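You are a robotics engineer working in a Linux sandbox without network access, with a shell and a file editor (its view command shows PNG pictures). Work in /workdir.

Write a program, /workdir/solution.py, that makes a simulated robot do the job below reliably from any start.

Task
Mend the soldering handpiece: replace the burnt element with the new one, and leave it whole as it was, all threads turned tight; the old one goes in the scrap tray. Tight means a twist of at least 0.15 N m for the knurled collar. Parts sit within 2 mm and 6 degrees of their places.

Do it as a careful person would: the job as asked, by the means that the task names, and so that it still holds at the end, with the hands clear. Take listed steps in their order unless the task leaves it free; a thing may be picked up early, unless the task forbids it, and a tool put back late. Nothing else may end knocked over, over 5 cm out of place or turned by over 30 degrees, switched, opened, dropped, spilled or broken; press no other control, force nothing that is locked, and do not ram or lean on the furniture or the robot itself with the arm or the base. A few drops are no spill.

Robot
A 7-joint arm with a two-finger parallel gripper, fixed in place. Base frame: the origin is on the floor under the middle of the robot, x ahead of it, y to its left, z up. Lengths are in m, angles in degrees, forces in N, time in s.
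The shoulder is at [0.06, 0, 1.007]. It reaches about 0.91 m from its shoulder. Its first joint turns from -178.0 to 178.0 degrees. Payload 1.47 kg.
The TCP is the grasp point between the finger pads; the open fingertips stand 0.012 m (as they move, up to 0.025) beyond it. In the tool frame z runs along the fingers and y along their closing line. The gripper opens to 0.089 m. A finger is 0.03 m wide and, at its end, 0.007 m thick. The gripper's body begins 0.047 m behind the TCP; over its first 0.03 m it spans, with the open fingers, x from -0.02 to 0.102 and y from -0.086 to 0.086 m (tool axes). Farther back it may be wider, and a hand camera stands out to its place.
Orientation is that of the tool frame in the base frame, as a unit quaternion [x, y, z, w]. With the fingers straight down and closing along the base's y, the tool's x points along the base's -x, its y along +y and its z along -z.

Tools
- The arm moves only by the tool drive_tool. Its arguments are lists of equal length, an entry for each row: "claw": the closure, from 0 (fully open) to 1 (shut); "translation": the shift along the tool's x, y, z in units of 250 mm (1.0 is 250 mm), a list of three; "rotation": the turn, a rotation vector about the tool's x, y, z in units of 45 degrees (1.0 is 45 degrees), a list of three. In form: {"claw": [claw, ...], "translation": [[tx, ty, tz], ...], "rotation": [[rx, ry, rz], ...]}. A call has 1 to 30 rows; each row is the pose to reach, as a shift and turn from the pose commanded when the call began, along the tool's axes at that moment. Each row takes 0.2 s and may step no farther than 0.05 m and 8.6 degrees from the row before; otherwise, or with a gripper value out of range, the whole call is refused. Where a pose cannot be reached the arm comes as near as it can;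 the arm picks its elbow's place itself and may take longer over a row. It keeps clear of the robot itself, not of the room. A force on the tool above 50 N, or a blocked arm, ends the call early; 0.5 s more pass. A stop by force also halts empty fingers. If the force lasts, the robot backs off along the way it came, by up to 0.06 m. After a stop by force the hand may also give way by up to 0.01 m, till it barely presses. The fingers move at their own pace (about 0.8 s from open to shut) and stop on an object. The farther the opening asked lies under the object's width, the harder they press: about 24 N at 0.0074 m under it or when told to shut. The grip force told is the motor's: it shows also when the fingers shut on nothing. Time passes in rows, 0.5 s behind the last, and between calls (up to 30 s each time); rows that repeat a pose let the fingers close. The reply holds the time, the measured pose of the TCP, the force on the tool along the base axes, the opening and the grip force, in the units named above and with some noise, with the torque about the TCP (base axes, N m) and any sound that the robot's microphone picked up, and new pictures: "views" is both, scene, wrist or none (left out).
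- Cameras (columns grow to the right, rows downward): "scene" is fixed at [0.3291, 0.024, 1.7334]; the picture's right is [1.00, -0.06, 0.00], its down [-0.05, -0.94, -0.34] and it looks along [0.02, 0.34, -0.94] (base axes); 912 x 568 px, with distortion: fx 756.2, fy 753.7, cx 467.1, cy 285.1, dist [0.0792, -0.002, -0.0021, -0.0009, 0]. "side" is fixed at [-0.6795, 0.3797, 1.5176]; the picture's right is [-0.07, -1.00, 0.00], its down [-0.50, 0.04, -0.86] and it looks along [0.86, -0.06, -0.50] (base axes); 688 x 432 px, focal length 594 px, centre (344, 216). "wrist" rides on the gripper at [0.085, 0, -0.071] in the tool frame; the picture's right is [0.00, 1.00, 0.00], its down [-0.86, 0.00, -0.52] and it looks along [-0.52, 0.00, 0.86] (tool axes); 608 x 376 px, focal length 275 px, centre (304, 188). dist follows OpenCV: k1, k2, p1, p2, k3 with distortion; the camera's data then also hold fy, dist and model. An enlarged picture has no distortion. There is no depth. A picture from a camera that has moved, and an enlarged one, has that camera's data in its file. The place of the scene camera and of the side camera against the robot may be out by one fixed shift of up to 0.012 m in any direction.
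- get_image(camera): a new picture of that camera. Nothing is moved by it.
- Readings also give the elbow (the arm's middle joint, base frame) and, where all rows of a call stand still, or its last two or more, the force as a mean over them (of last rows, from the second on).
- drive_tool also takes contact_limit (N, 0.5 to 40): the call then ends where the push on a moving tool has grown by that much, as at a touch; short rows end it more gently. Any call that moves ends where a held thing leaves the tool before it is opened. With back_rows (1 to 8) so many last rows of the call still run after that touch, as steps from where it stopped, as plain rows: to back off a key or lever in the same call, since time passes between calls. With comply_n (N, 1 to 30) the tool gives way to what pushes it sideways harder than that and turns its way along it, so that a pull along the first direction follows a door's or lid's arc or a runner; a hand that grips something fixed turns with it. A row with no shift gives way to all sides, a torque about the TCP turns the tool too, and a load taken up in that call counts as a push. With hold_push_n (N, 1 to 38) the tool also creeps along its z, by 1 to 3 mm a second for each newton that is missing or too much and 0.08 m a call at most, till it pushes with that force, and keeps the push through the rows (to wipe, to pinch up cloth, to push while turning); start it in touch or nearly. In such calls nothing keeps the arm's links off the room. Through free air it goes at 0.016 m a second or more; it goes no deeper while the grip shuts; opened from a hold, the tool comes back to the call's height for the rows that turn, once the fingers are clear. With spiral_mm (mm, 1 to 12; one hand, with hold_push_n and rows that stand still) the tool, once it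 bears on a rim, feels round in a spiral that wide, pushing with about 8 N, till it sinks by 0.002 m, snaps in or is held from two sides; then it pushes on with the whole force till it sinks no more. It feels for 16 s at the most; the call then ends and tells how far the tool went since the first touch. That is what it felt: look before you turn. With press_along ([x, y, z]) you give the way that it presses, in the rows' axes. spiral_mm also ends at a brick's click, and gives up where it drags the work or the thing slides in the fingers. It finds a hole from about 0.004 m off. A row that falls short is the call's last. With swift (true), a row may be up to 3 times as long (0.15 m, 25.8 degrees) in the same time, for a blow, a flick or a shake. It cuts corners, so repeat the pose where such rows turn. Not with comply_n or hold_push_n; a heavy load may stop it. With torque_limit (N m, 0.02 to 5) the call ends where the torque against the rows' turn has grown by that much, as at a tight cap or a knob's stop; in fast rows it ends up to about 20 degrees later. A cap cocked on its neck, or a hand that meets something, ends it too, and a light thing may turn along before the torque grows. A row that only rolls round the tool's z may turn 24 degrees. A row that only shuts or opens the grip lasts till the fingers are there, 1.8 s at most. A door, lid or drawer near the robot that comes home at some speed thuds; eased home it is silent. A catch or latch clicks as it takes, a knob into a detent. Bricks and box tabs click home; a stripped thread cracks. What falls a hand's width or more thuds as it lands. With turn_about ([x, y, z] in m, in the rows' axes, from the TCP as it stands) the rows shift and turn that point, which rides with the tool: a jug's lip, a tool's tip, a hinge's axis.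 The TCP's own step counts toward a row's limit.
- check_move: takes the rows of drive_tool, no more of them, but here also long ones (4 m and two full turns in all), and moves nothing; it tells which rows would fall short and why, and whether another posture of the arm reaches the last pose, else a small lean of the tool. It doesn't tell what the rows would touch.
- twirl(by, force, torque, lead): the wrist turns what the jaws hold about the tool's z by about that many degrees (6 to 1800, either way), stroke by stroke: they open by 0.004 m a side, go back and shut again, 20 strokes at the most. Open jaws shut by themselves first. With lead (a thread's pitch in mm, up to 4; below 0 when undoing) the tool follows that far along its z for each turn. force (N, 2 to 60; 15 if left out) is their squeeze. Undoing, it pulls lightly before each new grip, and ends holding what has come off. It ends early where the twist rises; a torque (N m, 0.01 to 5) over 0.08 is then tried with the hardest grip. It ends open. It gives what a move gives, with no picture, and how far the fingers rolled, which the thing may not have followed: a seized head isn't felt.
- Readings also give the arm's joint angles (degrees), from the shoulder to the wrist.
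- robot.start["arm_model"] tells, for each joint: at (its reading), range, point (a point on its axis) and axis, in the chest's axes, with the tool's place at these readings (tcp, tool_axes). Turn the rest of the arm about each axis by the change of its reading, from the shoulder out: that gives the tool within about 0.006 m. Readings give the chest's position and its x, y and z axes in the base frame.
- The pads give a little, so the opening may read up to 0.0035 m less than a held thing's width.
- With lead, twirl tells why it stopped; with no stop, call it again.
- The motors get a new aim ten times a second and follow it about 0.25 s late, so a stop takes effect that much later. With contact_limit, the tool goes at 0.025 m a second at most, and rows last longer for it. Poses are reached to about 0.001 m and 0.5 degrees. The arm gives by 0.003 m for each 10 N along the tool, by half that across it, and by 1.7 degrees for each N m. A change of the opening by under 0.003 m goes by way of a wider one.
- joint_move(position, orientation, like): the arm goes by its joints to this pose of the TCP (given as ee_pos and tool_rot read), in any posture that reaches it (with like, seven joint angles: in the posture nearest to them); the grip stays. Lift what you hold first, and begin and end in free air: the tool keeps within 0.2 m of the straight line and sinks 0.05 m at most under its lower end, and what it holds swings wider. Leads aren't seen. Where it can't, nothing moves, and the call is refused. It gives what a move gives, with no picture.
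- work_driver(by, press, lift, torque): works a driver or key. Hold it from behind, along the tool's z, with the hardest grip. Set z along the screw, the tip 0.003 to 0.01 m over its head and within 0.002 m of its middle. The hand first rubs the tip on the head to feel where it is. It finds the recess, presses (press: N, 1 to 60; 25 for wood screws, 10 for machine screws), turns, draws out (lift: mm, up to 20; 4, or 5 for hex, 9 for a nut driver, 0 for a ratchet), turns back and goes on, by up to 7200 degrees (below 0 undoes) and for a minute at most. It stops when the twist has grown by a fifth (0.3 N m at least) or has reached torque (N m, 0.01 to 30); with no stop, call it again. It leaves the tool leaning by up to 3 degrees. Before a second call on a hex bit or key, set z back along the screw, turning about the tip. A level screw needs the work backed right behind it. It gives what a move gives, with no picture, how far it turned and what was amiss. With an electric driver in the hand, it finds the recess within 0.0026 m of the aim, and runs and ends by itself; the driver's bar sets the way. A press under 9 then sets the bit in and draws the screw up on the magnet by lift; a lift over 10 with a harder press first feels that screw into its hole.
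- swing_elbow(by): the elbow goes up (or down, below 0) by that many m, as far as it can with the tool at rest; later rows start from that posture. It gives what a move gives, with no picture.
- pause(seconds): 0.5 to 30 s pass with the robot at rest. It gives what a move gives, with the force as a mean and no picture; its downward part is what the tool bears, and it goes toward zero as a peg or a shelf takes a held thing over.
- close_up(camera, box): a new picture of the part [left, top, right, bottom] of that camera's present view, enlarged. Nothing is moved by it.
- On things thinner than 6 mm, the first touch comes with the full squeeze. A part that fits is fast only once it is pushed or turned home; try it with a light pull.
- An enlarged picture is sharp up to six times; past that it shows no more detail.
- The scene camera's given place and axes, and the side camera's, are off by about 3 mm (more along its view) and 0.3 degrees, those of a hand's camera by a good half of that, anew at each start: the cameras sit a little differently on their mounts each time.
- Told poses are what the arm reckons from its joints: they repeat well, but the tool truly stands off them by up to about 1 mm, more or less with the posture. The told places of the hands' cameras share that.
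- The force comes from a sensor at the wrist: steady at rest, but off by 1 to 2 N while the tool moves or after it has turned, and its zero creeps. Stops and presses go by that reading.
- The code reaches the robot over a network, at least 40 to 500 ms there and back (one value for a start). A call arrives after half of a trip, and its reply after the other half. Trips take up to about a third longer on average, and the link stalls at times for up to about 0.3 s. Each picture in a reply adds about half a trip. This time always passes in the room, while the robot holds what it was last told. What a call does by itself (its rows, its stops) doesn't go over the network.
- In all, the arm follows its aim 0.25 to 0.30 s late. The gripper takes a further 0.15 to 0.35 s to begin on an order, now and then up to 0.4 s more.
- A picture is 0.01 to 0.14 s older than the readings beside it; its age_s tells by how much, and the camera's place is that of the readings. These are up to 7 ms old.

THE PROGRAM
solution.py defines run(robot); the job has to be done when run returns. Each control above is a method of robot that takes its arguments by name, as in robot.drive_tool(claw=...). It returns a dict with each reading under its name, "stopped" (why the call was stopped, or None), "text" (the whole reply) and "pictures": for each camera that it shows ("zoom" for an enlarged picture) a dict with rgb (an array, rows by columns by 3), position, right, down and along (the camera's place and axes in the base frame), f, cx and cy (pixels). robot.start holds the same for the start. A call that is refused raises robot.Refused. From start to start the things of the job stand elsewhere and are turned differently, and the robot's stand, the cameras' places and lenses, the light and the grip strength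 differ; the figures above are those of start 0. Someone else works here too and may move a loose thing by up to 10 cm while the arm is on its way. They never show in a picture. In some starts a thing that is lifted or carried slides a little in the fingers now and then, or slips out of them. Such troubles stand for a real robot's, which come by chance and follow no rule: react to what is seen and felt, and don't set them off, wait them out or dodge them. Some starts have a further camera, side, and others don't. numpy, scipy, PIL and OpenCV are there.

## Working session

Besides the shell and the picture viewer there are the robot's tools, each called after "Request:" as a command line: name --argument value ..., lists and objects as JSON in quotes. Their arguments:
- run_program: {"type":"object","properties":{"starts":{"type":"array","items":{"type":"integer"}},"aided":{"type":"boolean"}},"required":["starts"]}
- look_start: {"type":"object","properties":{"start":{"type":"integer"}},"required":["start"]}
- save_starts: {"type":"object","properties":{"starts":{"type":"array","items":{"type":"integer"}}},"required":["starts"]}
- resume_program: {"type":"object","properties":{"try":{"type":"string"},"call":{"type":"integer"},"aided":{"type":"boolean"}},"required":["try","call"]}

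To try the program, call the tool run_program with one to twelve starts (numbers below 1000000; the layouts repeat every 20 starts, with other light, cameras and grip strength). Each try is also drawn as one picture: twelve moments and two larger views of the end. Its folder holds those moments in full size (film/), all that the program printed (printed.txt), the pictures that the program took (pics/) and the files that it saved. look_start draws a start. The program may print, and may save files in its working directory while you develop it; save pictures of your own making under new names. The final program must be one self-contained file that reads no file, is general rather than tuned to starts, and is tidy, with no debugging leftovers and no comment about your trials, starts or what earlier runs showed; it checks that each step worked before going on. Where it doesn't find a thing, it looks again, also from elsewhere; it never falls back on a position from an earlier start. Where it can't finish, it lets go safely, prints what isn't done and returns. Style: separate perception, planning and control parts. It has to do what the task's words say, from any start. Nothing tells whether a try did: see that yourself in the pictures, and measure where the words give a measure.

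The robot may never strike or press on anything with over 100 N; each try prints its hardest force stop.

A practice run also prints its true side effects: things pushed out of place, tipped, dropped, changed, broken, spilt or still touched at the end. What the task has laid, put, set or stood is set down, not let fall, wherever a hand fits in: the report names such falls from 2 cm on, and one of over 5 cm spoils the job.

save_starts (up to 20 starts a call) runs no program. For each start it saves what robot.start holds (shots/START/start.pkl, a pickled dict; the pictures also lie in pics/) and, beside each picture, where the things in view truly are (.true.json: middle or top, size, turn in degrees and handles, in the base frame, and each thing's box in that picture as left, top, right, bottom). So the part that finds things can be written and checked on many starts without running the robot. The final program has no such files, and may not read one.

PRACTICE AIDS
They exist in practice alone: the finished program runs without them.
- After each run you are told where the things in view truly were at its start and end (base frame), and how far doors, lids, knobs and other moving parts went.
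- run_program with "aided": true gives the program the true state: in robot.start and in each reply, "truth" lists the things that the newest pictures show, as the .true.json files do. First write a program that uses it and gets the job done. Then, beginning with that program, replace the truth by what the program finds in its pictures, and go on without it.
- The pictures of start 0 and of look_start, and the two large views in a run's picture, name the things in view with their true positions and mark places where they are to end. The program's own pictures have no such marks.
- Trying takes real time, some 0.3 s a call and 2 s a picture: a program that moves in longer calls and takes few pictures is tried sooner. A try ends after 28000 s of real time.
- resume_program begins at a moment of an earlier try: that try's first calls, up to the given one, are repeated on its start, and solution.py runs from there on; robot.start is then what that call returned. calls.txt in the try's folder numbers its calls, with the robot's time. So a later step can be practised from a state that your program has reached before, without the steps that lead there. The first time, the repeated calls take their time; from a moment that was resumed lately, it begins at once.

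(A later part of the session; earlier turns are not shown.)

```bash
cd /workdir && cat src/d_plan.py
```

```text
# ----------------------------------------------------------------------------------------------
# Planning
# ----------------------------------------------------------------------------------------------

ROLLS = range(0, 360, 10)
LEVEL_WAYS = np.array([turn(UP, roll)[:, 0] for roll in ROLLS])
TURN_STEP = 8
HANDY_TILT = -12
FINGER_ROOM = 14 * MM
FLOOR_GAP = 1.2 * MM


def tool_axes(yaw, tilt):
    """Fingers down, the camera's side towards yaw; a tilt below 0 brings the camera on top."""
    return turn(UP, yaw) @ turn(EX, 180) @ turn(EY, -tilt)


def looking_at(point, yaw, tilt, distance):
    """The tool's pose whose camera has the point in view, beyond the fingertips."""
    axes = tool_axes(yaw, tilt)
    return Pose(point - axes @ (CAMERA_PLACE + distance * unit([-0.4, 0, 1])), axes)


def points_down(tool):
    return tool.axis[2] < -0.48 and abs(tool.R[2, 1]) < 0.12


def eased(count):
    """Fractions from 0 to 1 whose steps begin and end gently and stay under 1 / count."""
    f = np.linspace(0, 1, math.ceil(1.34 * count + 1e-9) + 1)
    return f - np.sin(2 * math.pi * f) / (6 * math.pi)


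def between(start, end, fraction):
    spin = Rotation.from_matrix(end.R @ start.R.T).as_rotvec()
    return Pose(start.p + fraction * (end.p - start.p),
                Rotation.from_rotvec(fraction * spin).as_matrix() @ start.R)


def straight(start, end, step, gently=False):
    """The poses of a straight move, from start on."""
    count = max(np.linalg.norm(end.p - start.p) / step, start.angle_to(end) / TURN_STEP)
    fractions = eased(count) if gently else np.linspace(0, 1, math.ceil(count + 1e-9) + 1)
    return [between(start, end, f) for f in fractions]


def helix(start, pivot, angle, rise):
    """The poses of a turn about the upright through pivot, from start on."""
    return [start.turned(turn(UP, f * angle), pivot).shifted(UP * f * rise)
            for f in np.linspace(0, 1, math.ceil(abs(angle) / TURN_STEP) + 1)]


def wobble(start, rise):
    """The poses of a rise that goes round in small circles, from start on."""
    heights = np.linspace(0, rise, math.ceil(rise / MM) + 1)
    return [start.shifted(UP * z + turn(UP, 40 * k) @ EX * 1.2 * MM) for k, z in enumerate(heights)]


class Kinematics:
    """The arm's joints, as the robot tells them."""

    ELBOW_UP = np.array([0, 0, 0, 90.0, 0, 90.0, 0])
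    EAGERNESS = np.array([1, 1, 0.3, 1, 1, 1, 1])
    LEVER = 0.3

    def __init__(self, start):
        model = start['arm_model']
        chest = Pose(start['chest position'], np.transpose(start['chest axes']))
        self.points, self.axes = chest.apply(model['point']), unit(model['axis']) @ chest.R.T
        self.home, self.limits = np.array(model['at'], float), np.array(model['range'], float)
        self.tool = Pose(start['ee_pos'], Rotation.from_quat(start['tool_rot']).as_matrix())
        self.shoulder = self.points[0]

    def bearing(self, point):
        return heading(point - self.shoulder)

    def coordinates(self, tool):
        """Bearing, reach, height, yaw from outward and lean: the wrist can move evenly in these."""
        bearing = self.bearing(tool.p)
        axes = turn(UP, -bearing) @ tool.R
        lean = unit(np.cross(-UP, axes[:, 2])) * math.radians(angle_between(-UP, axes[:, 2]))
        yaw = heading(Rotation.from_rotvec(-lean).apply(axes[:, 0]))
        reach = level_distance(tool.p, self.shoulder)
        return np.array([bearing, reach, tool.p[2], yaw, *lean])

    def pose(self, bearing, reach, height, yaw, *lean):
        outward = turn(UP, bearing)
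        return Pose(at_height(self.shoulder + reach * outward[:, 0], height),
                    outward @ Rotation.from_rotvec(lean).as_matrix() @ tool_axes(yaw, 0))

    def swing(self, start, end, step):
        """The poses of a move round the robot, from start on, that keeps off the wrist's stop."""
        a, b = self.coordinates(start), self.coordinates(end)
        probes = [self.pose(*(a + f * (b - a))) for f in np.linspace(0, 1, 9)]
        count = 8 * max(max(np.linalg.norm(q.p - p.p) / step, p.angle_to(q) / (200 * step))
                        for p, q in zip(probes, probes[1:]))
        return [self.pose(*(a + f * (b - a))) for f in eased(count)]

    def errors_and_jacobians(self, joints, places, attitudes):
        R, shift, pivots, axes = np.eye(3)[None], np.zeros((len(joints), 3)), [], []
        for point, axis, angle in zip(self.points, self.axes, np.radians(joints - self.home).T):
            pivots.append(R @ point + shift)
            R = R @ Rotation.from_rotvec(angle[:, None] * axis).as_matrix()
            axes.append(R @ axis)
            shift = pivots[-1] - R @ point
        tcp = R @ self.tool.p + shift
        spin = Rotation.from_matrix(attitudes @ (R @ self.tool.R).transpose(0, 2, 1)).as_rotvec()
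        columns = [np.hstack([np.cross(a, tcp - p), self.LEVER * a]) for p, a in zip(pivots, axes)]
        return np.hstack([places - tcp, self.LEVER * spin]), np.stack(columns, -1) * self.EAGERNESS

    def postures(self, tools):
        """For each pose: joint angles with the elbow up, whether they reach it, and how freely
        the tool can move from there."""
        places, attitudes = np.array([t.p for t in tools]), np.array([t.R for t in tools])
        bearings, _, _, yaws, *_ = np.array([self.coordinates(t) for t in tools]).T
        joints = np.tile(self.ELBOW_UP, (len(tools), 1))
        joints[:, 0], joints[:, -1] = bearings, -yaws
        for _ in range(16):
            errors, J = self.errors_and_jacobians(joints, places, attitudes)
            JT = J.transpose(0, 2, 1)
            steps = (JT @ np.linalg.solve(J @ JT + 2e-4 * np.eye(6), errors[..., None]))[..., 0]
            steps = np.degrees(steps) * self.EAGERNESS
            joints += steps / np.maximum(np.abs(steps).max(1, keepdims=True) / 15, 1)
        reached = (np.abs(errors).max(1) < MM) & (np.abs(yaws) < 150)
        return joints, reached, np.linalg.svd(J, compute_uv=False)[:, -1]

    def strain(self, tools):
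        """For each pose, how near it takes the arm to a stop or a dead point; inf if too far."""
        joints, reached, freedom = self.postures(tools)
        *_, forearm, wrist, roll = joints.T
        margin = np.minimum(joints - self.limits[:, 0], self.limits[:, 1] - joints)
        strain = (3 * shortfall(margin, 40).sum(1) + 2.5 * shortfall(freedom, 0.09)
                  + shortfall(wrist, 20) + (forearm / 90) ** 2 + (roll / 150) ** 4)
        return np.where(reached & (margin.min(1) > 12), strain, np.inf)


def shortfall(values, enough):
    return np.maximum(1 - values / enough, 0) ** 2


class Hold:
    """A part in the hand: its pose in the tool frame, and the opening that lets it go."""

    def __init__(self, part, pose, opening):
        self.part, self.pose, self.opening = part, pose, opening

    @classmethod
    def taken(cls, part, pose, tool, opening):
        """The hold that comes of shutting the fingers, which centre and square the part."""
        axis = unit((pose.axis @ tool.R) * [1, 0, 1])
        middle = tool.local(pose.apply(UP * part.grip.mean())) * [1, 0, 1]
        axes = np.column_stack([np.cross(EY, axis), EY, axis])
        return cls(part, Pose(middle - axis * part.grip.mean(), axes), opening)

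    def bite(self):
        """How long a stretch of the part's grip lies between the pads."""
        heights = np.arange(*self.part.grip, 0.5 * MM)
        x, _, z = self.pose.apply(heights[:, None] * UP).T
        return 0.5 * MM * np.sum((np.abs(x) < 14 * MM) & (z < FINGERTIP[2]))

    def boxes(self):
        shape = self.part.shape
        ends = np.linspace(0, shape.length, 5)[:, None] * UP
        beads = self.pose.apply(np.stack([ends[:-1], ends[1:]], 1))
        spread = shape.radius * np.sqrt(1 - np.minimum(self.pose.axis ** 2, 1))
        return np.stack([beads.min(1) - spread, beads.max(1) + spread], 1)


class Post:
    """A place where a part stands upright; a firm one does not slide when it is pushed.

    The part begins to go on with its foot entry higher, and may end up to sink lower.
    """

    def __init__(self, foot, entry, sink=0.0, firm=False):
        self.foot, self.entry, self.sink, self.firm = foot, entry, sink, firm

    def poses(self, part, scene):
        return [Pose(self.foot).spun(roll) for roll in ROLLS]

    def is_under(self, pose):
        return level_distance(pose.p, self.foot) < 5 * MM and angle_between(pose.axis, UP) < 15

    def holds(self, _, pose):
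        return self.is_under(pose) and pose.p[2] < self.foot[2] + 3.5 * MM

    def settled(self, pose):
        """Where a part that was seen at about this pose must be, if the post holds it."""
        return Pose(self.foot + UP * np.clip(pose.p[2] - self.foot[2], -self.sink, 0))

    def guesses(self, part):
        """The part at depths from just on to fully home."""
        heights = np.linspace(0, self.entry, int(self.entry / (20 * MM)) + 2)
        return [part.at(Pose(self.foot + UP * height)) for height in heights]


class Bed:
    """A level place, as large as the tray, where a part lies with its axis in one of the ways."""

    entry = 0.0

    def __init__(self, pose, ways):
        self.pose, self.ways = pose, ways

    def poses(self, part, scene):
        spot = at_height(self.pose.p, scene.floor(self.pose.p))
        return [part.lying(spot, way).spun(roll)
                for way in self.ways for roll in (ROLLS if way[2] > 0.5 else (0, 180))]

    def holds(self, part, pose):
        ends = self.pose.local(pose.apply([ORIGIN, UP * part.length]))
        return TRAY.covers(ends).all() and ends[:, 2].max() < TRAY.high[2]


class Planner:
    """Chooses poses and routes that the arm reaches easily and that keep the hand clear."""

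    def __init__(self, kinematics, scene):
        self.kinematics, self.scene = kinematics, scene

    # Sites: each gives a part's place as the things stand now.

    def seat(self, part):
        """The part's place on the handpiece; the collar's is on top of its thread."""
        sink = THREAD_LENGTH if part is COLLAR else 0.0
        height = part.seat + sink
        return Post(self.scene.base.p + UP * height, part.mouth - height, sink, firm=True)

    def peg(self, part):
        return Post(self.scene.rest.pose.apply(PEG_PLACES[part.peg]), PEGS[part.peg].length)

    def scrap(self, _):
        return Bed(self.scene.tray.pose, LEVEL_WAYS)

    def spare(self, part):
        """A bare spot of the bench, from which a leaning hand can take the part again."""
        spots = self.scene.base.p + np.vstack([LEVEL_WAYS * reach for reach in (0.11, 0.14)])
        things = np.vstack([self.scene.clutter, self.scene.obstacles()])
        spot = max(spots, key=lambda spot: level_distance(things, spot).min())
        opening = part.width + FINGER_ROOM
        tools = [self.gripping(part, part.lying(spot, way), 180, -45, opening) for way in LEVEL_WAYS]
        costs = self.costs(tools, opening, rise=0.1)
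        return Bed(Pose(spot), [UP, *LEVEL_WAYS[costs <= costs.min() + 1]])

    def posts(self, part, near):
        """The posts that are made for the part, the one nearest to the point first."""
        posts = [self.seat(part)] + ([] if part.peg is None else [self.peg(part)])
        return sorted(posts, key=lambda post: level_distance(post.foot, near))

    # Clearance and ease of poses.

    def gaps(self, tools, opening, hold=None):
        """For each pose, the clearance of each box of the fingers, the hand and the held part."""
        own = np.concatenate([finger_boxes(opening), HAND_BOXES])
        boxes = np.concatenate([own, hold.boxes()]) if hold else own
        middles, halves = boxes.mean(1)[:, None], (boxes[:, 1] - boxes[:, 0])[:, None] / 2
        low, high = boxes.min((0, 1)) - 0.04, boxes.max((0, 1)) + 0.04
        obstacles, gaps = self.scene.obstacles(), []
        for tool in tools:
            near = tool.local(obstacles)
            near = near[((near > low) & (near < high)).all(1)]
            outside = np.maximum(np.abs(near - middles) - halves, 0)
            gaps.append(np.sqrt((outside ** 2).sum(-1).min(1, initial=0.04 ** 2)))
        corners = np.array([tool.apply(box_corners(own)) for tool in tools])
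        gaps = np.array(gaps)
        gaps[:, :len(own)] = np.minimum(gaps[:, :len(own)],
                                        (corners[..., 2] - self.scene.floor(corners)).min(-1))
        return gaps

    def costs(self, tools, opening, hold=None, rise=0.0):
        """What speaks against each pose, and against the same rise higher; inf rules it out."""
        if not tools:
            return np.array([np.inf])
        gaps = self.gaps(tools, opening, hold)
        body = np.isin(np.arange(gaps.shape[1]) - len(finger_boxes(0)), range(len(HAND_BOXES)))
        costs = (2 * shortfall(gaps, np.where(body, 30 * MM, 6 * MM)).sum(1)
                 + 10 * shortfall(gaps[:, body], 12 * MM).sum(1))
        costs[(gaps < np.where(body, 2 * MM, 0.6 * MM)).any(1)] = np.inf
        strain = self.kinematics.strain(tools + [tool.shifted(UP * rise) for tool in tools])
        leans = np.array([angle_between(tool.axis, -UP) for tool in tools])
        return costs + strain.reshape(2, -1).max(0) + (leans / 50) ** 4

    def cheapest(self, tools, costs, now):
        if not np.isfinite(costs.min()):
            raise Trouble('there is no room for the hand')
        yaws = np.array([self.kinematics.coordinates(tool)[3] for tool in (now, *tools)])
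        return tools[np.argmin(costs + np.abs(yaws[1:] - yaws[0]) / 400)]

    def too_low(self, tool, opening, shut):
        """By how much the fingers have to rise to close clear of the surface under them."""
        pads = np.concatenate([finger_boxes(opening)[::4], finger_boxes(shut)[::4]])
        corners = tool.apply(box_corners(pads))
        return max((self.scene.floor(corners) - corners[..., 2]).max() + FLOOR_GAP, 0.0)

    def headroom(self, point):
        """How far something has to rise from the point to be clear of everything near it."""
        obstacles = self.scene.obstacles()
        top = obstacles[level_distance(obstacles, point) < 0.05, 2].max(initial=0)
        return max(top + 0.02, self.scene.bench + 0.12, point[2]) - point[2]

    def overlap(self, part, pose):
        """How far the part has to rise to come off whatever it stands on."""
        obstacles = self.scene.obstacles()
        near = level_distance(obstacles, pose.p) < part.radius + 8 * MM
        return obstacles[near, 2].max(initial=pose.p[2]) - pose.p[2] + 12 * MM

    # Looking.

    def viewpoint(self, points, now, opening, seen_from):
        """A pose for a close look at the points, well apart from the eyes they were seen from."""
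        middle = points.mean(0)
        x, y, z = now.local(middle)
        if not seen_from and abs(x) < 0.05 and abs(y) < 0.015 and 0.05 < z < 0.16:
            return now
        nearest = max(0.2, 0.16 + np.linalg.norm(points - middle, axis=1).max())
        for farther, apart, bearable in ((0, 45, 2), (0.07, 35, 2), (0.14, 25, 3), (0.14, 10, 9)):
            tools = [looking_at(middle, yaw, tilt, nearest + farther)
                     for yaw in ROLLS[::2] for tilt in (-35, -15, 10, 30)]
            tools = [tool for tool, gaps in zip(tools, self.gaps(tools, opening))
                     if gaps.min() > 18 * MM and self.sees(tool, middle, seen_from, apart)]
            costs = self.costs(tools, opening)
            if costs.min() < bearable:
                break
        return self.cheapest(tools, costs, now)

    def sees(self, tool, point, seen_from, apart):
        eye = tool.apply(CAMERA_PLACE)
        before = point + unit(eye - point) * 25 * MM
        return (all(angle_between(eye - point, other - point) >= apart for other in seen_from)
                and not any(thing.hides(before[None], eye)[0] for thing in self.scene.solids()))

    # Taking and placing.

    def gripping(self, part, pose, roll, pitch, opening):
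        """The tool's pose for one way of taking the part, as deep as the surface below allows."""
        axes = Pose.along(ORIGIN, pose.axis).R @ tool_axes(roll, pitch)
        standing = abs(pose.axis[2]) > 0.8
        tips = pose.apply(UP * part.grip[int(abs(pitch) > 90)]) - UP * (0 if standing else 7 * MM)
        tool = Pose(tips - axes @ FINGERTIP, axes)
        way = UP + standing * 3 * axes[2, 0] * axes[:, 0]
        return tool.shifted(way / way[2] * self.too_low(tool, opening, part.width))

    def placings(self, hold, goal):
        """The tool's poses at which the held part is at the goal, and their costs."""
        tools = [pose @ hold.pose.inverse() for pose in goal.poses(hold.part, self.scene)]
        tools = [tool.shifted(UP * self.too_low(tool, hold.opening, hold.part.width))
                 for tool in tools if points_down(tool)]
        if isinstance(goal, Bed):
            return tools, self.costs(tools, hold.opening, hold, rise=0.12)
        return tools, self.costs(tools, hold.opening, rise=self.headroom(goal.foot))

    def placing(self, hold, goal, now):
        return self.cheapest(*self.placings(hold, goal), now)

    def grasp(self, part, goal, opening):
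        """The best pose for taking the part so that it can reach the goal, or None."""
        pose = self.scene.poses[part]
        frame = Pose.along(ORIGIN, pose.axis)
        best, choice, rise = np.inf, None, self.headroom(pose.p)
        for pitch in sorted(range(-132, 133, 6), key=lambda p: abs(p - HANDY_TILT)):
            awkward = abs(pitch - HANDY_TILT) / 40
            if awkward >= best:
                break
            rolls = [r for r in ROLLS if points_down(frame @ Pose(ORIGIN, tool_axes(r, pitch)))]
            tools = [self.gripping(part, pose, roll, pitch, opening) for roll in rolls]
            costs = self.costs(tools, opening, rise=rise)
            if awkward + costs.min() >= best:
                continue
            hold = Hold.taken(part, pose, tools[costs.argmin()], opening)
            if hold.bite() < 3 * MM:
                continue
            total = (awkward + costs.min() + self.placings(hold, goal)[1].min()
                     + 6 * shortfall(hold.bite(), 9 * MM))
            if total < best:
                best, choice = total, tools[costs.argmin()]
        return choice

    def transfer(self, part, site):
        """Where the part can go next on its way to the site, and the opening for it; or None."""
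        for target in (site, self.spare):
            for opening in (part.width + FINGER_ROOM, part.width + FINGER_ROOM / 2):
                if self.grasp(part, target(part), opening):
                    return target, opening
        return None

    def nudging(self, part):
        """A pose, and the opening for it, to pinch a hemmed-in part with the fingers' edges."""
        thing, choices = part.at(self.scene.poses[part]), []
        for yaw, offset in itertools.product(range(0, 360, 15), (-12 * MM, 12 * MM)):
            axes = tool_axes(heading(thing.pose.axis) + yaw, 0)
            across = (thing.skin() - thing.centre) @ axes[:, 1]
            width, middle = np.ptp(across), (across.min() + across.max()) / 2
            opening = width + FINGER_ROOM / 2
            tool = Pose(thing.centre + axes @ [offset, middle, -FINGERTIP[2] / 2], axes)
            tool = tool.shifted(UP * self.too_low(tool, opening, width))
            if tool.apply(UP * finger_boxes(width)[0, 1, 2])[2] < thing.centre[2]:
                askew = abs(math.sin(math.radians(2 * yaw)))
                choices.append((self.costs([tool], opening, rise=0.1)[0] + 4 * askew, tool, opening))
        cost, tool, opening = min(choices, key=lambda choice: choice[0], default=(np.inf, None, 0))
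        if not np.isfinite(cost):
            raise Trouble(f'there is no room to take the {part.name}')
        return tool, opening

    def stroke(self, opening):
        """Where a stroke that undoes the collar best begins, and how far it can turn."""
        pose, choices = Pose(at_height(self.scene.base.p, self.scene.poses[COLLAR].p[2])), []
        for pitch in (-30, -35):
            tools = [self.gripping(COLLAR, pose, roll, pitch, opening) for roll in ROLLS]
            costs = np.tile(self.costs(tools, opening, rise=self.headroom(pose.p)), 2)
            choices += [(costs[k:k + sweep // ROLLS.step + 1].max() + 220 / sweep, tool, sweep)
                        for k, tool in enumerate(tools) for sweep in range(60, 150, 20)]
        cost, tool, sweep = min(choices, key=lambda choice: choice[0])
        if not np.isfinite(cost):
            raise Trouble('there is no room to turn the collar')
        return tool, sweep

    # Routes.

    def aloft(self, tool, opening, hold, height=0.1):
        """The pose, raised until the hand and what it holds are that height over the bench."""
        boxes = [finger_boxes(opening), HAND_BOXES] + ([hold.boxes()] if hold else [])
        lowest = tool.apply(box_corners(np.concatenate(boxes)))[..., 2].min()
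        return tool.shifted(UP * max(self.scene.bench + height - lowest, 0))

    def route(self, start, end, opening, hold):
        """The poses of the lowest way up, across and down that passes well clear of everything."""
        for height in np.arange(0.1, 0.3, 0.015):
            first, last = (self.aloft(tool, opening, hold, height) for tool in (start, end))
            if self.gaps(self.kinematics.swing(first, last, 0.02), opening, hold).min() > 15 * MM:
                break
        step = 0.025 if hold else 0.04
        return (straight(start, first, step, gently=True)
                + self.kinematics.swing(first, last, step)[1:]
                + straight(last, end, 0.7 * step, gently=True)[1:])
```

```bash
cd /workdir && cat src/e_control.py; sed -n 1,300p src/f_job.py
```

```text
# ----------------------------------------------------------------------------------------------
# Control
# ----------------------------------------------------------------------------------------------

WIDE_OPEN = 0.0887
OPENINGS = [0.0, 0.0128, 0.0281, 0.0448, 0.0619, WIDE_OPEN]
CLOSURES = [1.0, 0.85, 0.68, 0.5, 0.3, 0.0]
ROWS_PER_CALL = 30


class Arm:
    """Moves the hand, and notices when a held part leaves it.

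    pose is the measured pose of the tool; aim is the commanded one, from which rows count.
    """

    def __init__(self, robot):
        self.robot = robot
        self.hold = None
        self.opening = robot.start['width']
        self.note(robot.start)
        self.aim = self.pose

    def note(self, reply):
        self.reply, self.width, self.joints = reply, reply['width'], np.array(reply['joint angles'])
        self.pose = Pose(reply['ee_pos'], Rotation.from_quat(reply['tool_rot']).as_matrix())

    def order(self, control, goal, **arguments):
        """Call a control that moves the tool to the goal, or without one, to where it may end."""
        try:
            self.note(control(**arguments))
        except self.robot.Refused as refusal:
            raise Refusal(f'a move was refused ({refusal})') from refusal
        self.aim = goal if goal and not self.reply['stopped'] else self.pose
        if self.hold and self.width < self.hold.part.width - 3 * MM:
            part, self.hold = self.hold.part, None
            raise Trouble(f'the {part.name} has left the fingers')

    def send(self, poses, **options):
        rows = [self.aim.inverse() @ pose for pose in poses]
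        spins = Rotation.from_matrix([row.R for row in rows]).as_rotvec()
        self.order(self.robot.drive_tool, None if 'hold_push_n' in options else poses[-1],
                   claw=[float(np.interp(self.opening, OPENINGS, CLOSURES))] * len(rows),
                   translation=[(row.p / 0.25).tolist() for row in rows],
                   rotation=(np.degrees(spins) / 45).tolist(), **options)

    def jump(self, pose, joints):
        """Go to the pose by the joints, in the posture nearest to the given one."""
        self.order(self.robot.joint_move, pose, position=pose.p.tolist(), like=joints.tolist(),
                   orientation=Rotation.from_matrix(pose.R).as_quat().tolist())

    def drive(self, path, **options):
        """Go through the poses; False if the arm was stopped on the way."""
        for first in range(0, len(path), ROWS_PER_CALL):
            self.send(path[first:first + ROWS_PER_CALL], **options)
            if self.reply['stopped']:
                return False
        return True

    def near(self, pose, distance, angle):
        return np.linalg.norm(pose.p - self.pose.p) < distance and pose.angle_to(self.pose) < angle

    def follow(self, path):
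        """Go along a path through free air, and trim the aim by where the tool comes to rest."""
        if not self.drive(path + [path[-1]]):
            raise Trouble(f"the arm was stopped ({self.reply['stopped']})")
        if not self.near(self.aim, 15 * MM, 5):
            self.aim = self.pose
            raise Trouble('the arm fell short of its aim')
        self.aim = between(self.aim, self.pose, 0.4)

    def go(self, pose):
        self.follow(straight(self.aim, pose, 0.02, gently=True))

    def feel(self, shift, force, step=4 * MM):
        """Shift the hand until it meets that force; True if it went all the way."""
        path = straight(self.aim, self.aim.shifted(shift), step)
        return self.drive(path[1:], contact_limit=force)

    def feel_for_hole(self):
        self.send([self.aim] * 10, hold_push_n=4, spiral_mm=3,
                  press_along=(-UP @ self.aim.R).tolist())

    def open(self, opening):
        self.hold, self.opening = None, min(opening, WIDE_OPEN)
        self.send([self.aim] * 2)

    def grip(self, hold):
        self.open(0.0)
        width = self.width
        if abs(width - hold.part.width) > 2.5 * MM:
            self.open(hold.opening)
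            raise Trouble(f'the fingers shut to {width / MM:.0f} mm at the {hold.part.name}')
        self.hold = hold

    def release(self):
        """Open the fingers just enough; the hold that they had."""
        hold = self.hold
        self.open(hold.opening)
        return hold

    def twist(self, pivot):
        """The torque on the hand about the upright through pivot."""
        lever = np.cross(self.pose.p - pivot, self.reply['contact_force'])
        return self.reply['moment'][2] + lever[2]


class Camera:
    """Takes pictures with the hand's camera."""

    def __init__(self, robot, arm):
        self.robot, self.arm, self.mount = robot, arm, np.zeros(3)
        self.first = self.wide()

    def view(self, picture):
        return View(picture, self.arm.pose, self.arm.width, self.mount)

    def wide(self):
        return self.view(self.robot.get_image(camera='wrist')['pictures']['wrist'])

    def zoom(self, points, margin):
        """An enlarged picture of the points and of so much around them."""
        size = self.first.size
        around = (points[:, None] + np.vstack([np.eye(3), -np.eye(3)]) * margin).reshape(-1, 3)
        pixels = self.first.project(self.first.tool.apply(self.arm.pose.local(around)))
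        low, high = np.clip([pixels.min(0), pixels.max(0)], 0, size)
        span = size * max(((high - low) / size).max(), 1 / 6)
        corner = np.clip((low + high - span) / 2, 0, size - span)
        box = [int(edge) for edge in (*corner, *(corner + span))]
        return self.view(self.robot.close_up(camera='wrist', box=box)['pictures']['zoom'])


# ----------------------------------------------------------------------------------------------
# The job
# ----------------------------------------------------------------------------------------------

ATTEMPTS = 8
TIGHT = 0.15
HOVER = 20 * MM


class Scout:
    """Carries the camera about and keeps the scene up to date."""

    def __init__(self, arm, camera, kinematics):
        self.arm, self.camera, self.kinematics = arm, camera, kinematics
        self.scene = self.planner = None
        self.first_views, self.first_parts = [], []

    def travel(self, tool):
        arm = self.arm
        if tool is not arm.aim:
            self.regroup(80 if arm.hold else 35)
            arm.follow(self.planner.route(arm.aim, tool, arm.width, arm.hold))

    def regroup(self, tolerance):
        """If the elbow has strayed to one side, bring it back up, high over everything."""
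        arm = self.arm
        if abs(arm.joints[2]) > tolerance:
            arm.go(self.planner.aloft(arm.aim, arm.width, arm.hold, height=0.33))
            self.jump(arm.aim)

    def jump(self, tool):
        """Go to the pose with the elbow up, or stay if the arm cannot."""
        with contextlib.suppress(Refusal):
            self.arm.jump(tool, self.kinematics.postures([tool])[0][0])

    # The first survey.

    def survey(self):
        """Find the handpiece, the rest with the new element, the tray and the leaflet."""
        self.set_base(self.search_handpiece())
        self.set_base(self.measure_handpiece())
        self.find_surroundings()

    def set_base(self, base):
        self.scene = Scene(base)
        self.planner = Planner(self.kinematics, self.scene)

    def look_down(self, bearing, reach):
        """Point the camera straight down at that reach, from over the shoulder's height."""
        height = self.kinematics.shoulder[2] + 0.12
        place = self.kinematics.pose(bearing, np.clip(reach - 0.11, 0.3, 0.62), height, 0, *ORIGIN)
        self.jump(Pose(place.p, tool_axes(bearing, -30)))

    def lookouts(self):
        """The picture from where the hand began, then more from all round there."""
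        yield self.camera.first
        ahead = self.kinematics.bearing(self.kinematics.tool.p)
        for aside, reach in itertools.product((0, -30, 30, -70, 70), (0.5, 0.7)):
            self.look_down(ahead + aside, reach)
            yield self.camera.wide()

    def search_handpiece(self):
        """Roughly the handpiece's foot; the red tray leads to the bench and tells its height."""
        shoulder = self.kinematics.shoulder
        for rim in map(spot_tray, self.lookouts()):
            if rim is None:
                continue
            self.look_down(self.kinematics.bearing(rim), level_distance(rim, shoulder) + 0.04)
            view = self.camera.wide()
            rim = spot_tray(view)
            for guess in [] if rim is None else spot_holders(view, rim[2] - TRAY.high[2]):
                found = self.confirm_handpiece(guess, view.eye)
                if found:
                    return found.pose
        raise Trouble('the handpiece was not found')

    def confirm_handpiece(self, guess, eye):
        """The handpiece near the guess, which was made from the eye; None if it is not there."""
        views, reach = [], level_distance(guess.centre, self.kinematics.shoulder)
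        for aside in (-12, 12):
            self.look_down(self.kinematics.bearing(guess.centre) + aside, reach - 0.12)
            views.append(self.camera.zoom(guess.skin(), 0.04))
        if not all(view.shows(view.project(guess.skin())).all() for view in views):
            return None
        guesses = [guess.placed(guess.pose.shifted(share * (guess.pose.p - eye)))
                   for share in (0, -0.06, 0.06)]
        return best_fit(views, guesses, shifts(*np.eye(3) * 0.02))

    def measure_handpiece(self):
        """Sight the handpiece from all round, which also shows how the camera sits on the hand."""
        guess, views = self.scene.handpiece(), []
        outward = self.kinematics.bearing(guess.centre)
        for yaw, tilt in ((0, -20), (75, -15), (125, 25), (-75, -15), (-125, 25)):
            tool = looking_at(guess.centre + UP * 0.03, outward + yaw, tilt, 0.2)
            if np.isfinite(self.planner.costs([tool], self.arm.width)[0]):
                self.travel(tool)
                views.append(self.camera.zoom(guess.skin(), 8 * MM))
        for reach in (8 * MM, 4 * MM):
            fits = {view: best_fit([view], [guess], shifts(*np.eye(3) * reach)) for view in views}
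            sightings = {view: found.centre for view, found in fits.items() if found}
            if len(sightings) < 3:
                raise Trouble('the handpiece did not show from close by')
            centre, self.camera.mount[:] = calibrate(sightings)
            guess = guess.placed(guess.pose.shifted(centre - guess.centre))
        return guess.pose

    def overviews(self):
        """Pictures of the bench from above, always from the same places round the handpiece."""
        outward = self.kinematics.bearing(self.scene.base.p)
        for offset in ((0, 0), (0.03, 0.17), (-0.1, 0.1), (-0.1, -0.1), (0.03, -0.17)):
            middle = self.scene.base.p + turn(UP, outward)[:, :2] @ offset
            tool = looking_at(middle, outward, -25, 0.38)
            if np.isfinite(self.kinematics.strain([tool])[0]):
                self.travel(tool)
                yield self.camera.wide()

    def find_surroundings(self):
        scene, views = self.scene, list(self.overviews())
        outward = self.kinematics.bearing(scene.base.p)
        leaflets = (find_leaflet(view, scene.base.p, outward) for view in views)
        scene.leaflet = next(filter(None, leaflets), None)
        scene.clutter = find_clutter(views[0], scene.bench)
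        holders = [Thing(HOLDER, scene.base.spun(angle)) for angle in range(0, 180, 30)]
        scene.holder = best_fit(views, holders, turns(18, UP), [scene.handpiece()], least=0)
        scene.tray = clearest(views, find_tray, scene.bench)
        plate = clearest(views, find_plate, scene.bench)
        if not scene.tray or not plate:
            raise Trouble('the tray or the rest was not found')
        for angle in (0, 180):
            scene.rest = Thing(REST, plate.pose.spun(angle))
            scene.suspected = [NEW.at(Pose(plate.pose.apply(end))) for end in PEG_PLACES[::3]]
            if self.find_on_post(NEW, self.planner.peg(NEW)):
                self.first_views, self.first_parts, scene.suspected = views, scene.parts(), []
                return
        raise Trouble('the new element was not found')

    # Keeping track of the loose things.

    def misses_something(self):
        """Whether a look from here shows that the rest or the tray is not where it was."""
        scene, view = self.scene, self.camera.wide()
        return any(is_gone(view, thing, scene.solids(thing) + self.held())
                   for thing in (scene.rest, scene.tray))

    def resurvey(self):
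        """Find the rest and the tray anew; True if one of them has been moved."""
        scene, views, moved = self.scene, list(self.overviews()), False
        for thing, finder in ((scene.rest, find_plate), (scene.tray, find_tray)):
            found = clearest(views, finder, scene.bench)
            if found and scene.move(thing, found.pose) > 5 * MM:
                moved = True
        return moved

    def approach(self, plan, height):
        """Go to that height over the pose that plan() gives, planning anew if things have moved."""
        doubtful = True
        for _ in range(ATTEMPTS):
            tool = plan()
            hover = tool.shifted(UP * height)
            self.travel(self.planner.aloft(hover, self.arm.width, self.arm.hold))
            if not (doubtful and self.misses_something()):
                self.arm.feel(hover.p - self.arm.aim.p, force=4)
                return tool
            doubtful = self.resurvey()
        raise Trouble('the things on the bench do not stay put')

    # Finding a part.

    def locate(self, part):
        """Find the part: where it was last known, on one of its posts, or where it has fallen."""
        scene = self.scene
        last = scene.poses.pop(part, None)
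        posts = self.planner.posts(part, (last or scene.base).p)
        scene.suspected = [guess for post in posts for guess in post.guesses(part)]
        loose = last and not posts[0].is_under(last)
        if not (loose and self.find_lying(part, last)
                or any(self.find_on_post(part, post) for post in posts)
                or self.search_bench(part)):
            raise Trouble(f'the {part.name} was not found')
        scene.suspected = []

    def examine(self, part, guesses, reach, angle):
        """Look for the part near the guesses; note it once two looks from different sides agree."""
        points = np.vstack([guess.skin() for guess in guesses])
        others, eyes, first, first_eye = self.scene.solids(part), [], None, None
        while len(eyes) < (4 if first else 2):
            self.travel(self.planner.viewpoint(points, self.arm.aim, self.arm.width, eyes))
            view = self.camera.zoom(points, reach + 4 * MM)
            eyes.append(view.eye)
            second = first and depth_fit(view, first, first_eye, others)
            if second:
                self.scene.poses[part] = second.pose
                return True
            found = free_fit(view, guesses, reach, angle, others)
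            if found:
                first, first_eye = found, view.eye
                doubt = unit(found.centre - view.eye) * 12 * MM
                points = np.vstack([found.skin() - doubt, found.skin() + doubt])
        return False

    def find_on_post(self, part, post):
        if not self.examine(part, post.guesses(part), 4 * MM, 6):
            return False
        if post.holds(part, self.scene.poses[part]):
            self.scene.poses[part] = post.settled(self.scene.poses[part])
        return True

    def find_lying(self, part, pose):
        return self.examine(part, [part.at(pose)], 18 * MM, 20)

    def search_bench(self, part):
        """Look over the bench for what has changed since the first survey."""
        scene = self.scene
        self.arm.open(WIDE_OPEN)
        for before, view in zip(self.first_views, self.overviews()):
            likely = []
            for spot in spot_stray(view, before, part, scene.bench, self.first_parts + scene.parts()):
                guesses = resting_ways(part, Pose(at_height(spot.p, scene.floor(spot.p)), spot.R))
                zoom = self.camera.zoom(guesses[0].skin(), 25 * MM)
                likely.append(free_fit(zoom, guesses, 18 * MM, 20, scene.solids()))
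            if any(self.find_lying(part, thing.pose) for thing in filter(None, likely)):
                return True
        return False

    # Last looks before the fingers or a part touch something.

    def held(self):
        hold = self.arm.hold
        return [hold.part.at(self.arm.pose @ hold.pose)] if hold else []

    def sight_part(self, part):
        """Note the part's pose as seen from just above it."""
        guess = part.at(self.scene.poses[part])
        view = self.camera.zoom(guess.skin(), 6 * MM)
        moves = shifts(EX * 4 * MM, EY * 4 * MM)
        choices = [moves, moves + turns(5, *guess.pose.R.T[:2])]
        found = plainest_fit(view, guess, choices, self.scene.solids(part))
        if not found:
            raise Trouble(f'the {part.name} is not where it was')
        self.scene.poses[part] = found.pose

    def sight_hold(self):
        """See whether the held part has slid or swivelled between the fingers."""
        hold, tool = self.arm.hold, self.arm.pose
        guess = Thing([(hold.part.shape, ORIGIN)], tool @ hold.pose, UP * hold.part.grip.mean())
        view = self.camera.zoom(guess.skin(), 14 * MM)
        x, y, z = guess.pose.R.T
        choices = [shifts(x * MM, y * MM),
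                   shifts(x * MM, y * MM, z * 12 * MM) + turns(6, y),
                   shifts(x * 8 * MM, y * MM, z * 25 * MM) + turns(20, y)]
        found = plainest_fit(view, guess, choices, self.scene.solids())
        if found:
            hold.pose = tool.inverse() @ found.pose

    def sight_peg(self, part):
        """The foot of the part's peg as seen from just above it, or None."""
        scene = self.scene
        views = [self.camera.wide(), self.camera.zoom(self.planner.peg(part).foot[None], 35 * MM)]
        others = scene.solids(scene.rest) + self.held()
        found = best_fit(views, [scene.rest], on_bench(4 * MM, 2), others, least=0.5)
        if not found:
            return None
        scene.move(scene.rest, found.pose)
        return self.planner.peg(part).foot

    def sight_handpiece(self):
        """The handpiece's foot as seen from just above it."""
        guess = self.scene.handpiece()
        view = self.camera.zoom(guess.skin(), 4 * MM)
        found = best_fit([view], [guess], shifts(EX * 2 * MM, EY * 2 * MM), self.held())
        return (found or guess).pose.p

    def bit_came_along(self):
        """Whether the element shows bare under the lifted barrel."""
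        bit, element = (part.at(Pose(self.planner.seat(part).foot)) for part in (BIT, NEW))
        view = self.camera.zoom(bit.skin(), 15 * MM)
        freedoms = shifts(EX * 3 * MM, EY * 3 * MM) + turns(4, EX, EY)
        return (fit([view], element, freedoms, self.held())[1]
                > fit([view], bit, freedoms, self.held())[1])


class Mender:
    """The steps of the job. A part is unsettled from when it is lifted until it is set down."""

    def __init__(self, robot):
        self.arm = Arm(robot)
        self.scout = Scout(self.arm, Camera(robot, self.arm), Kinematics(robot.start))
        self.unsettled = set()

    @property
    def scene(self):
        return self.scout.scene

    @property
    def planner(self):
        return self.scout.planner

    def steps(self):
```

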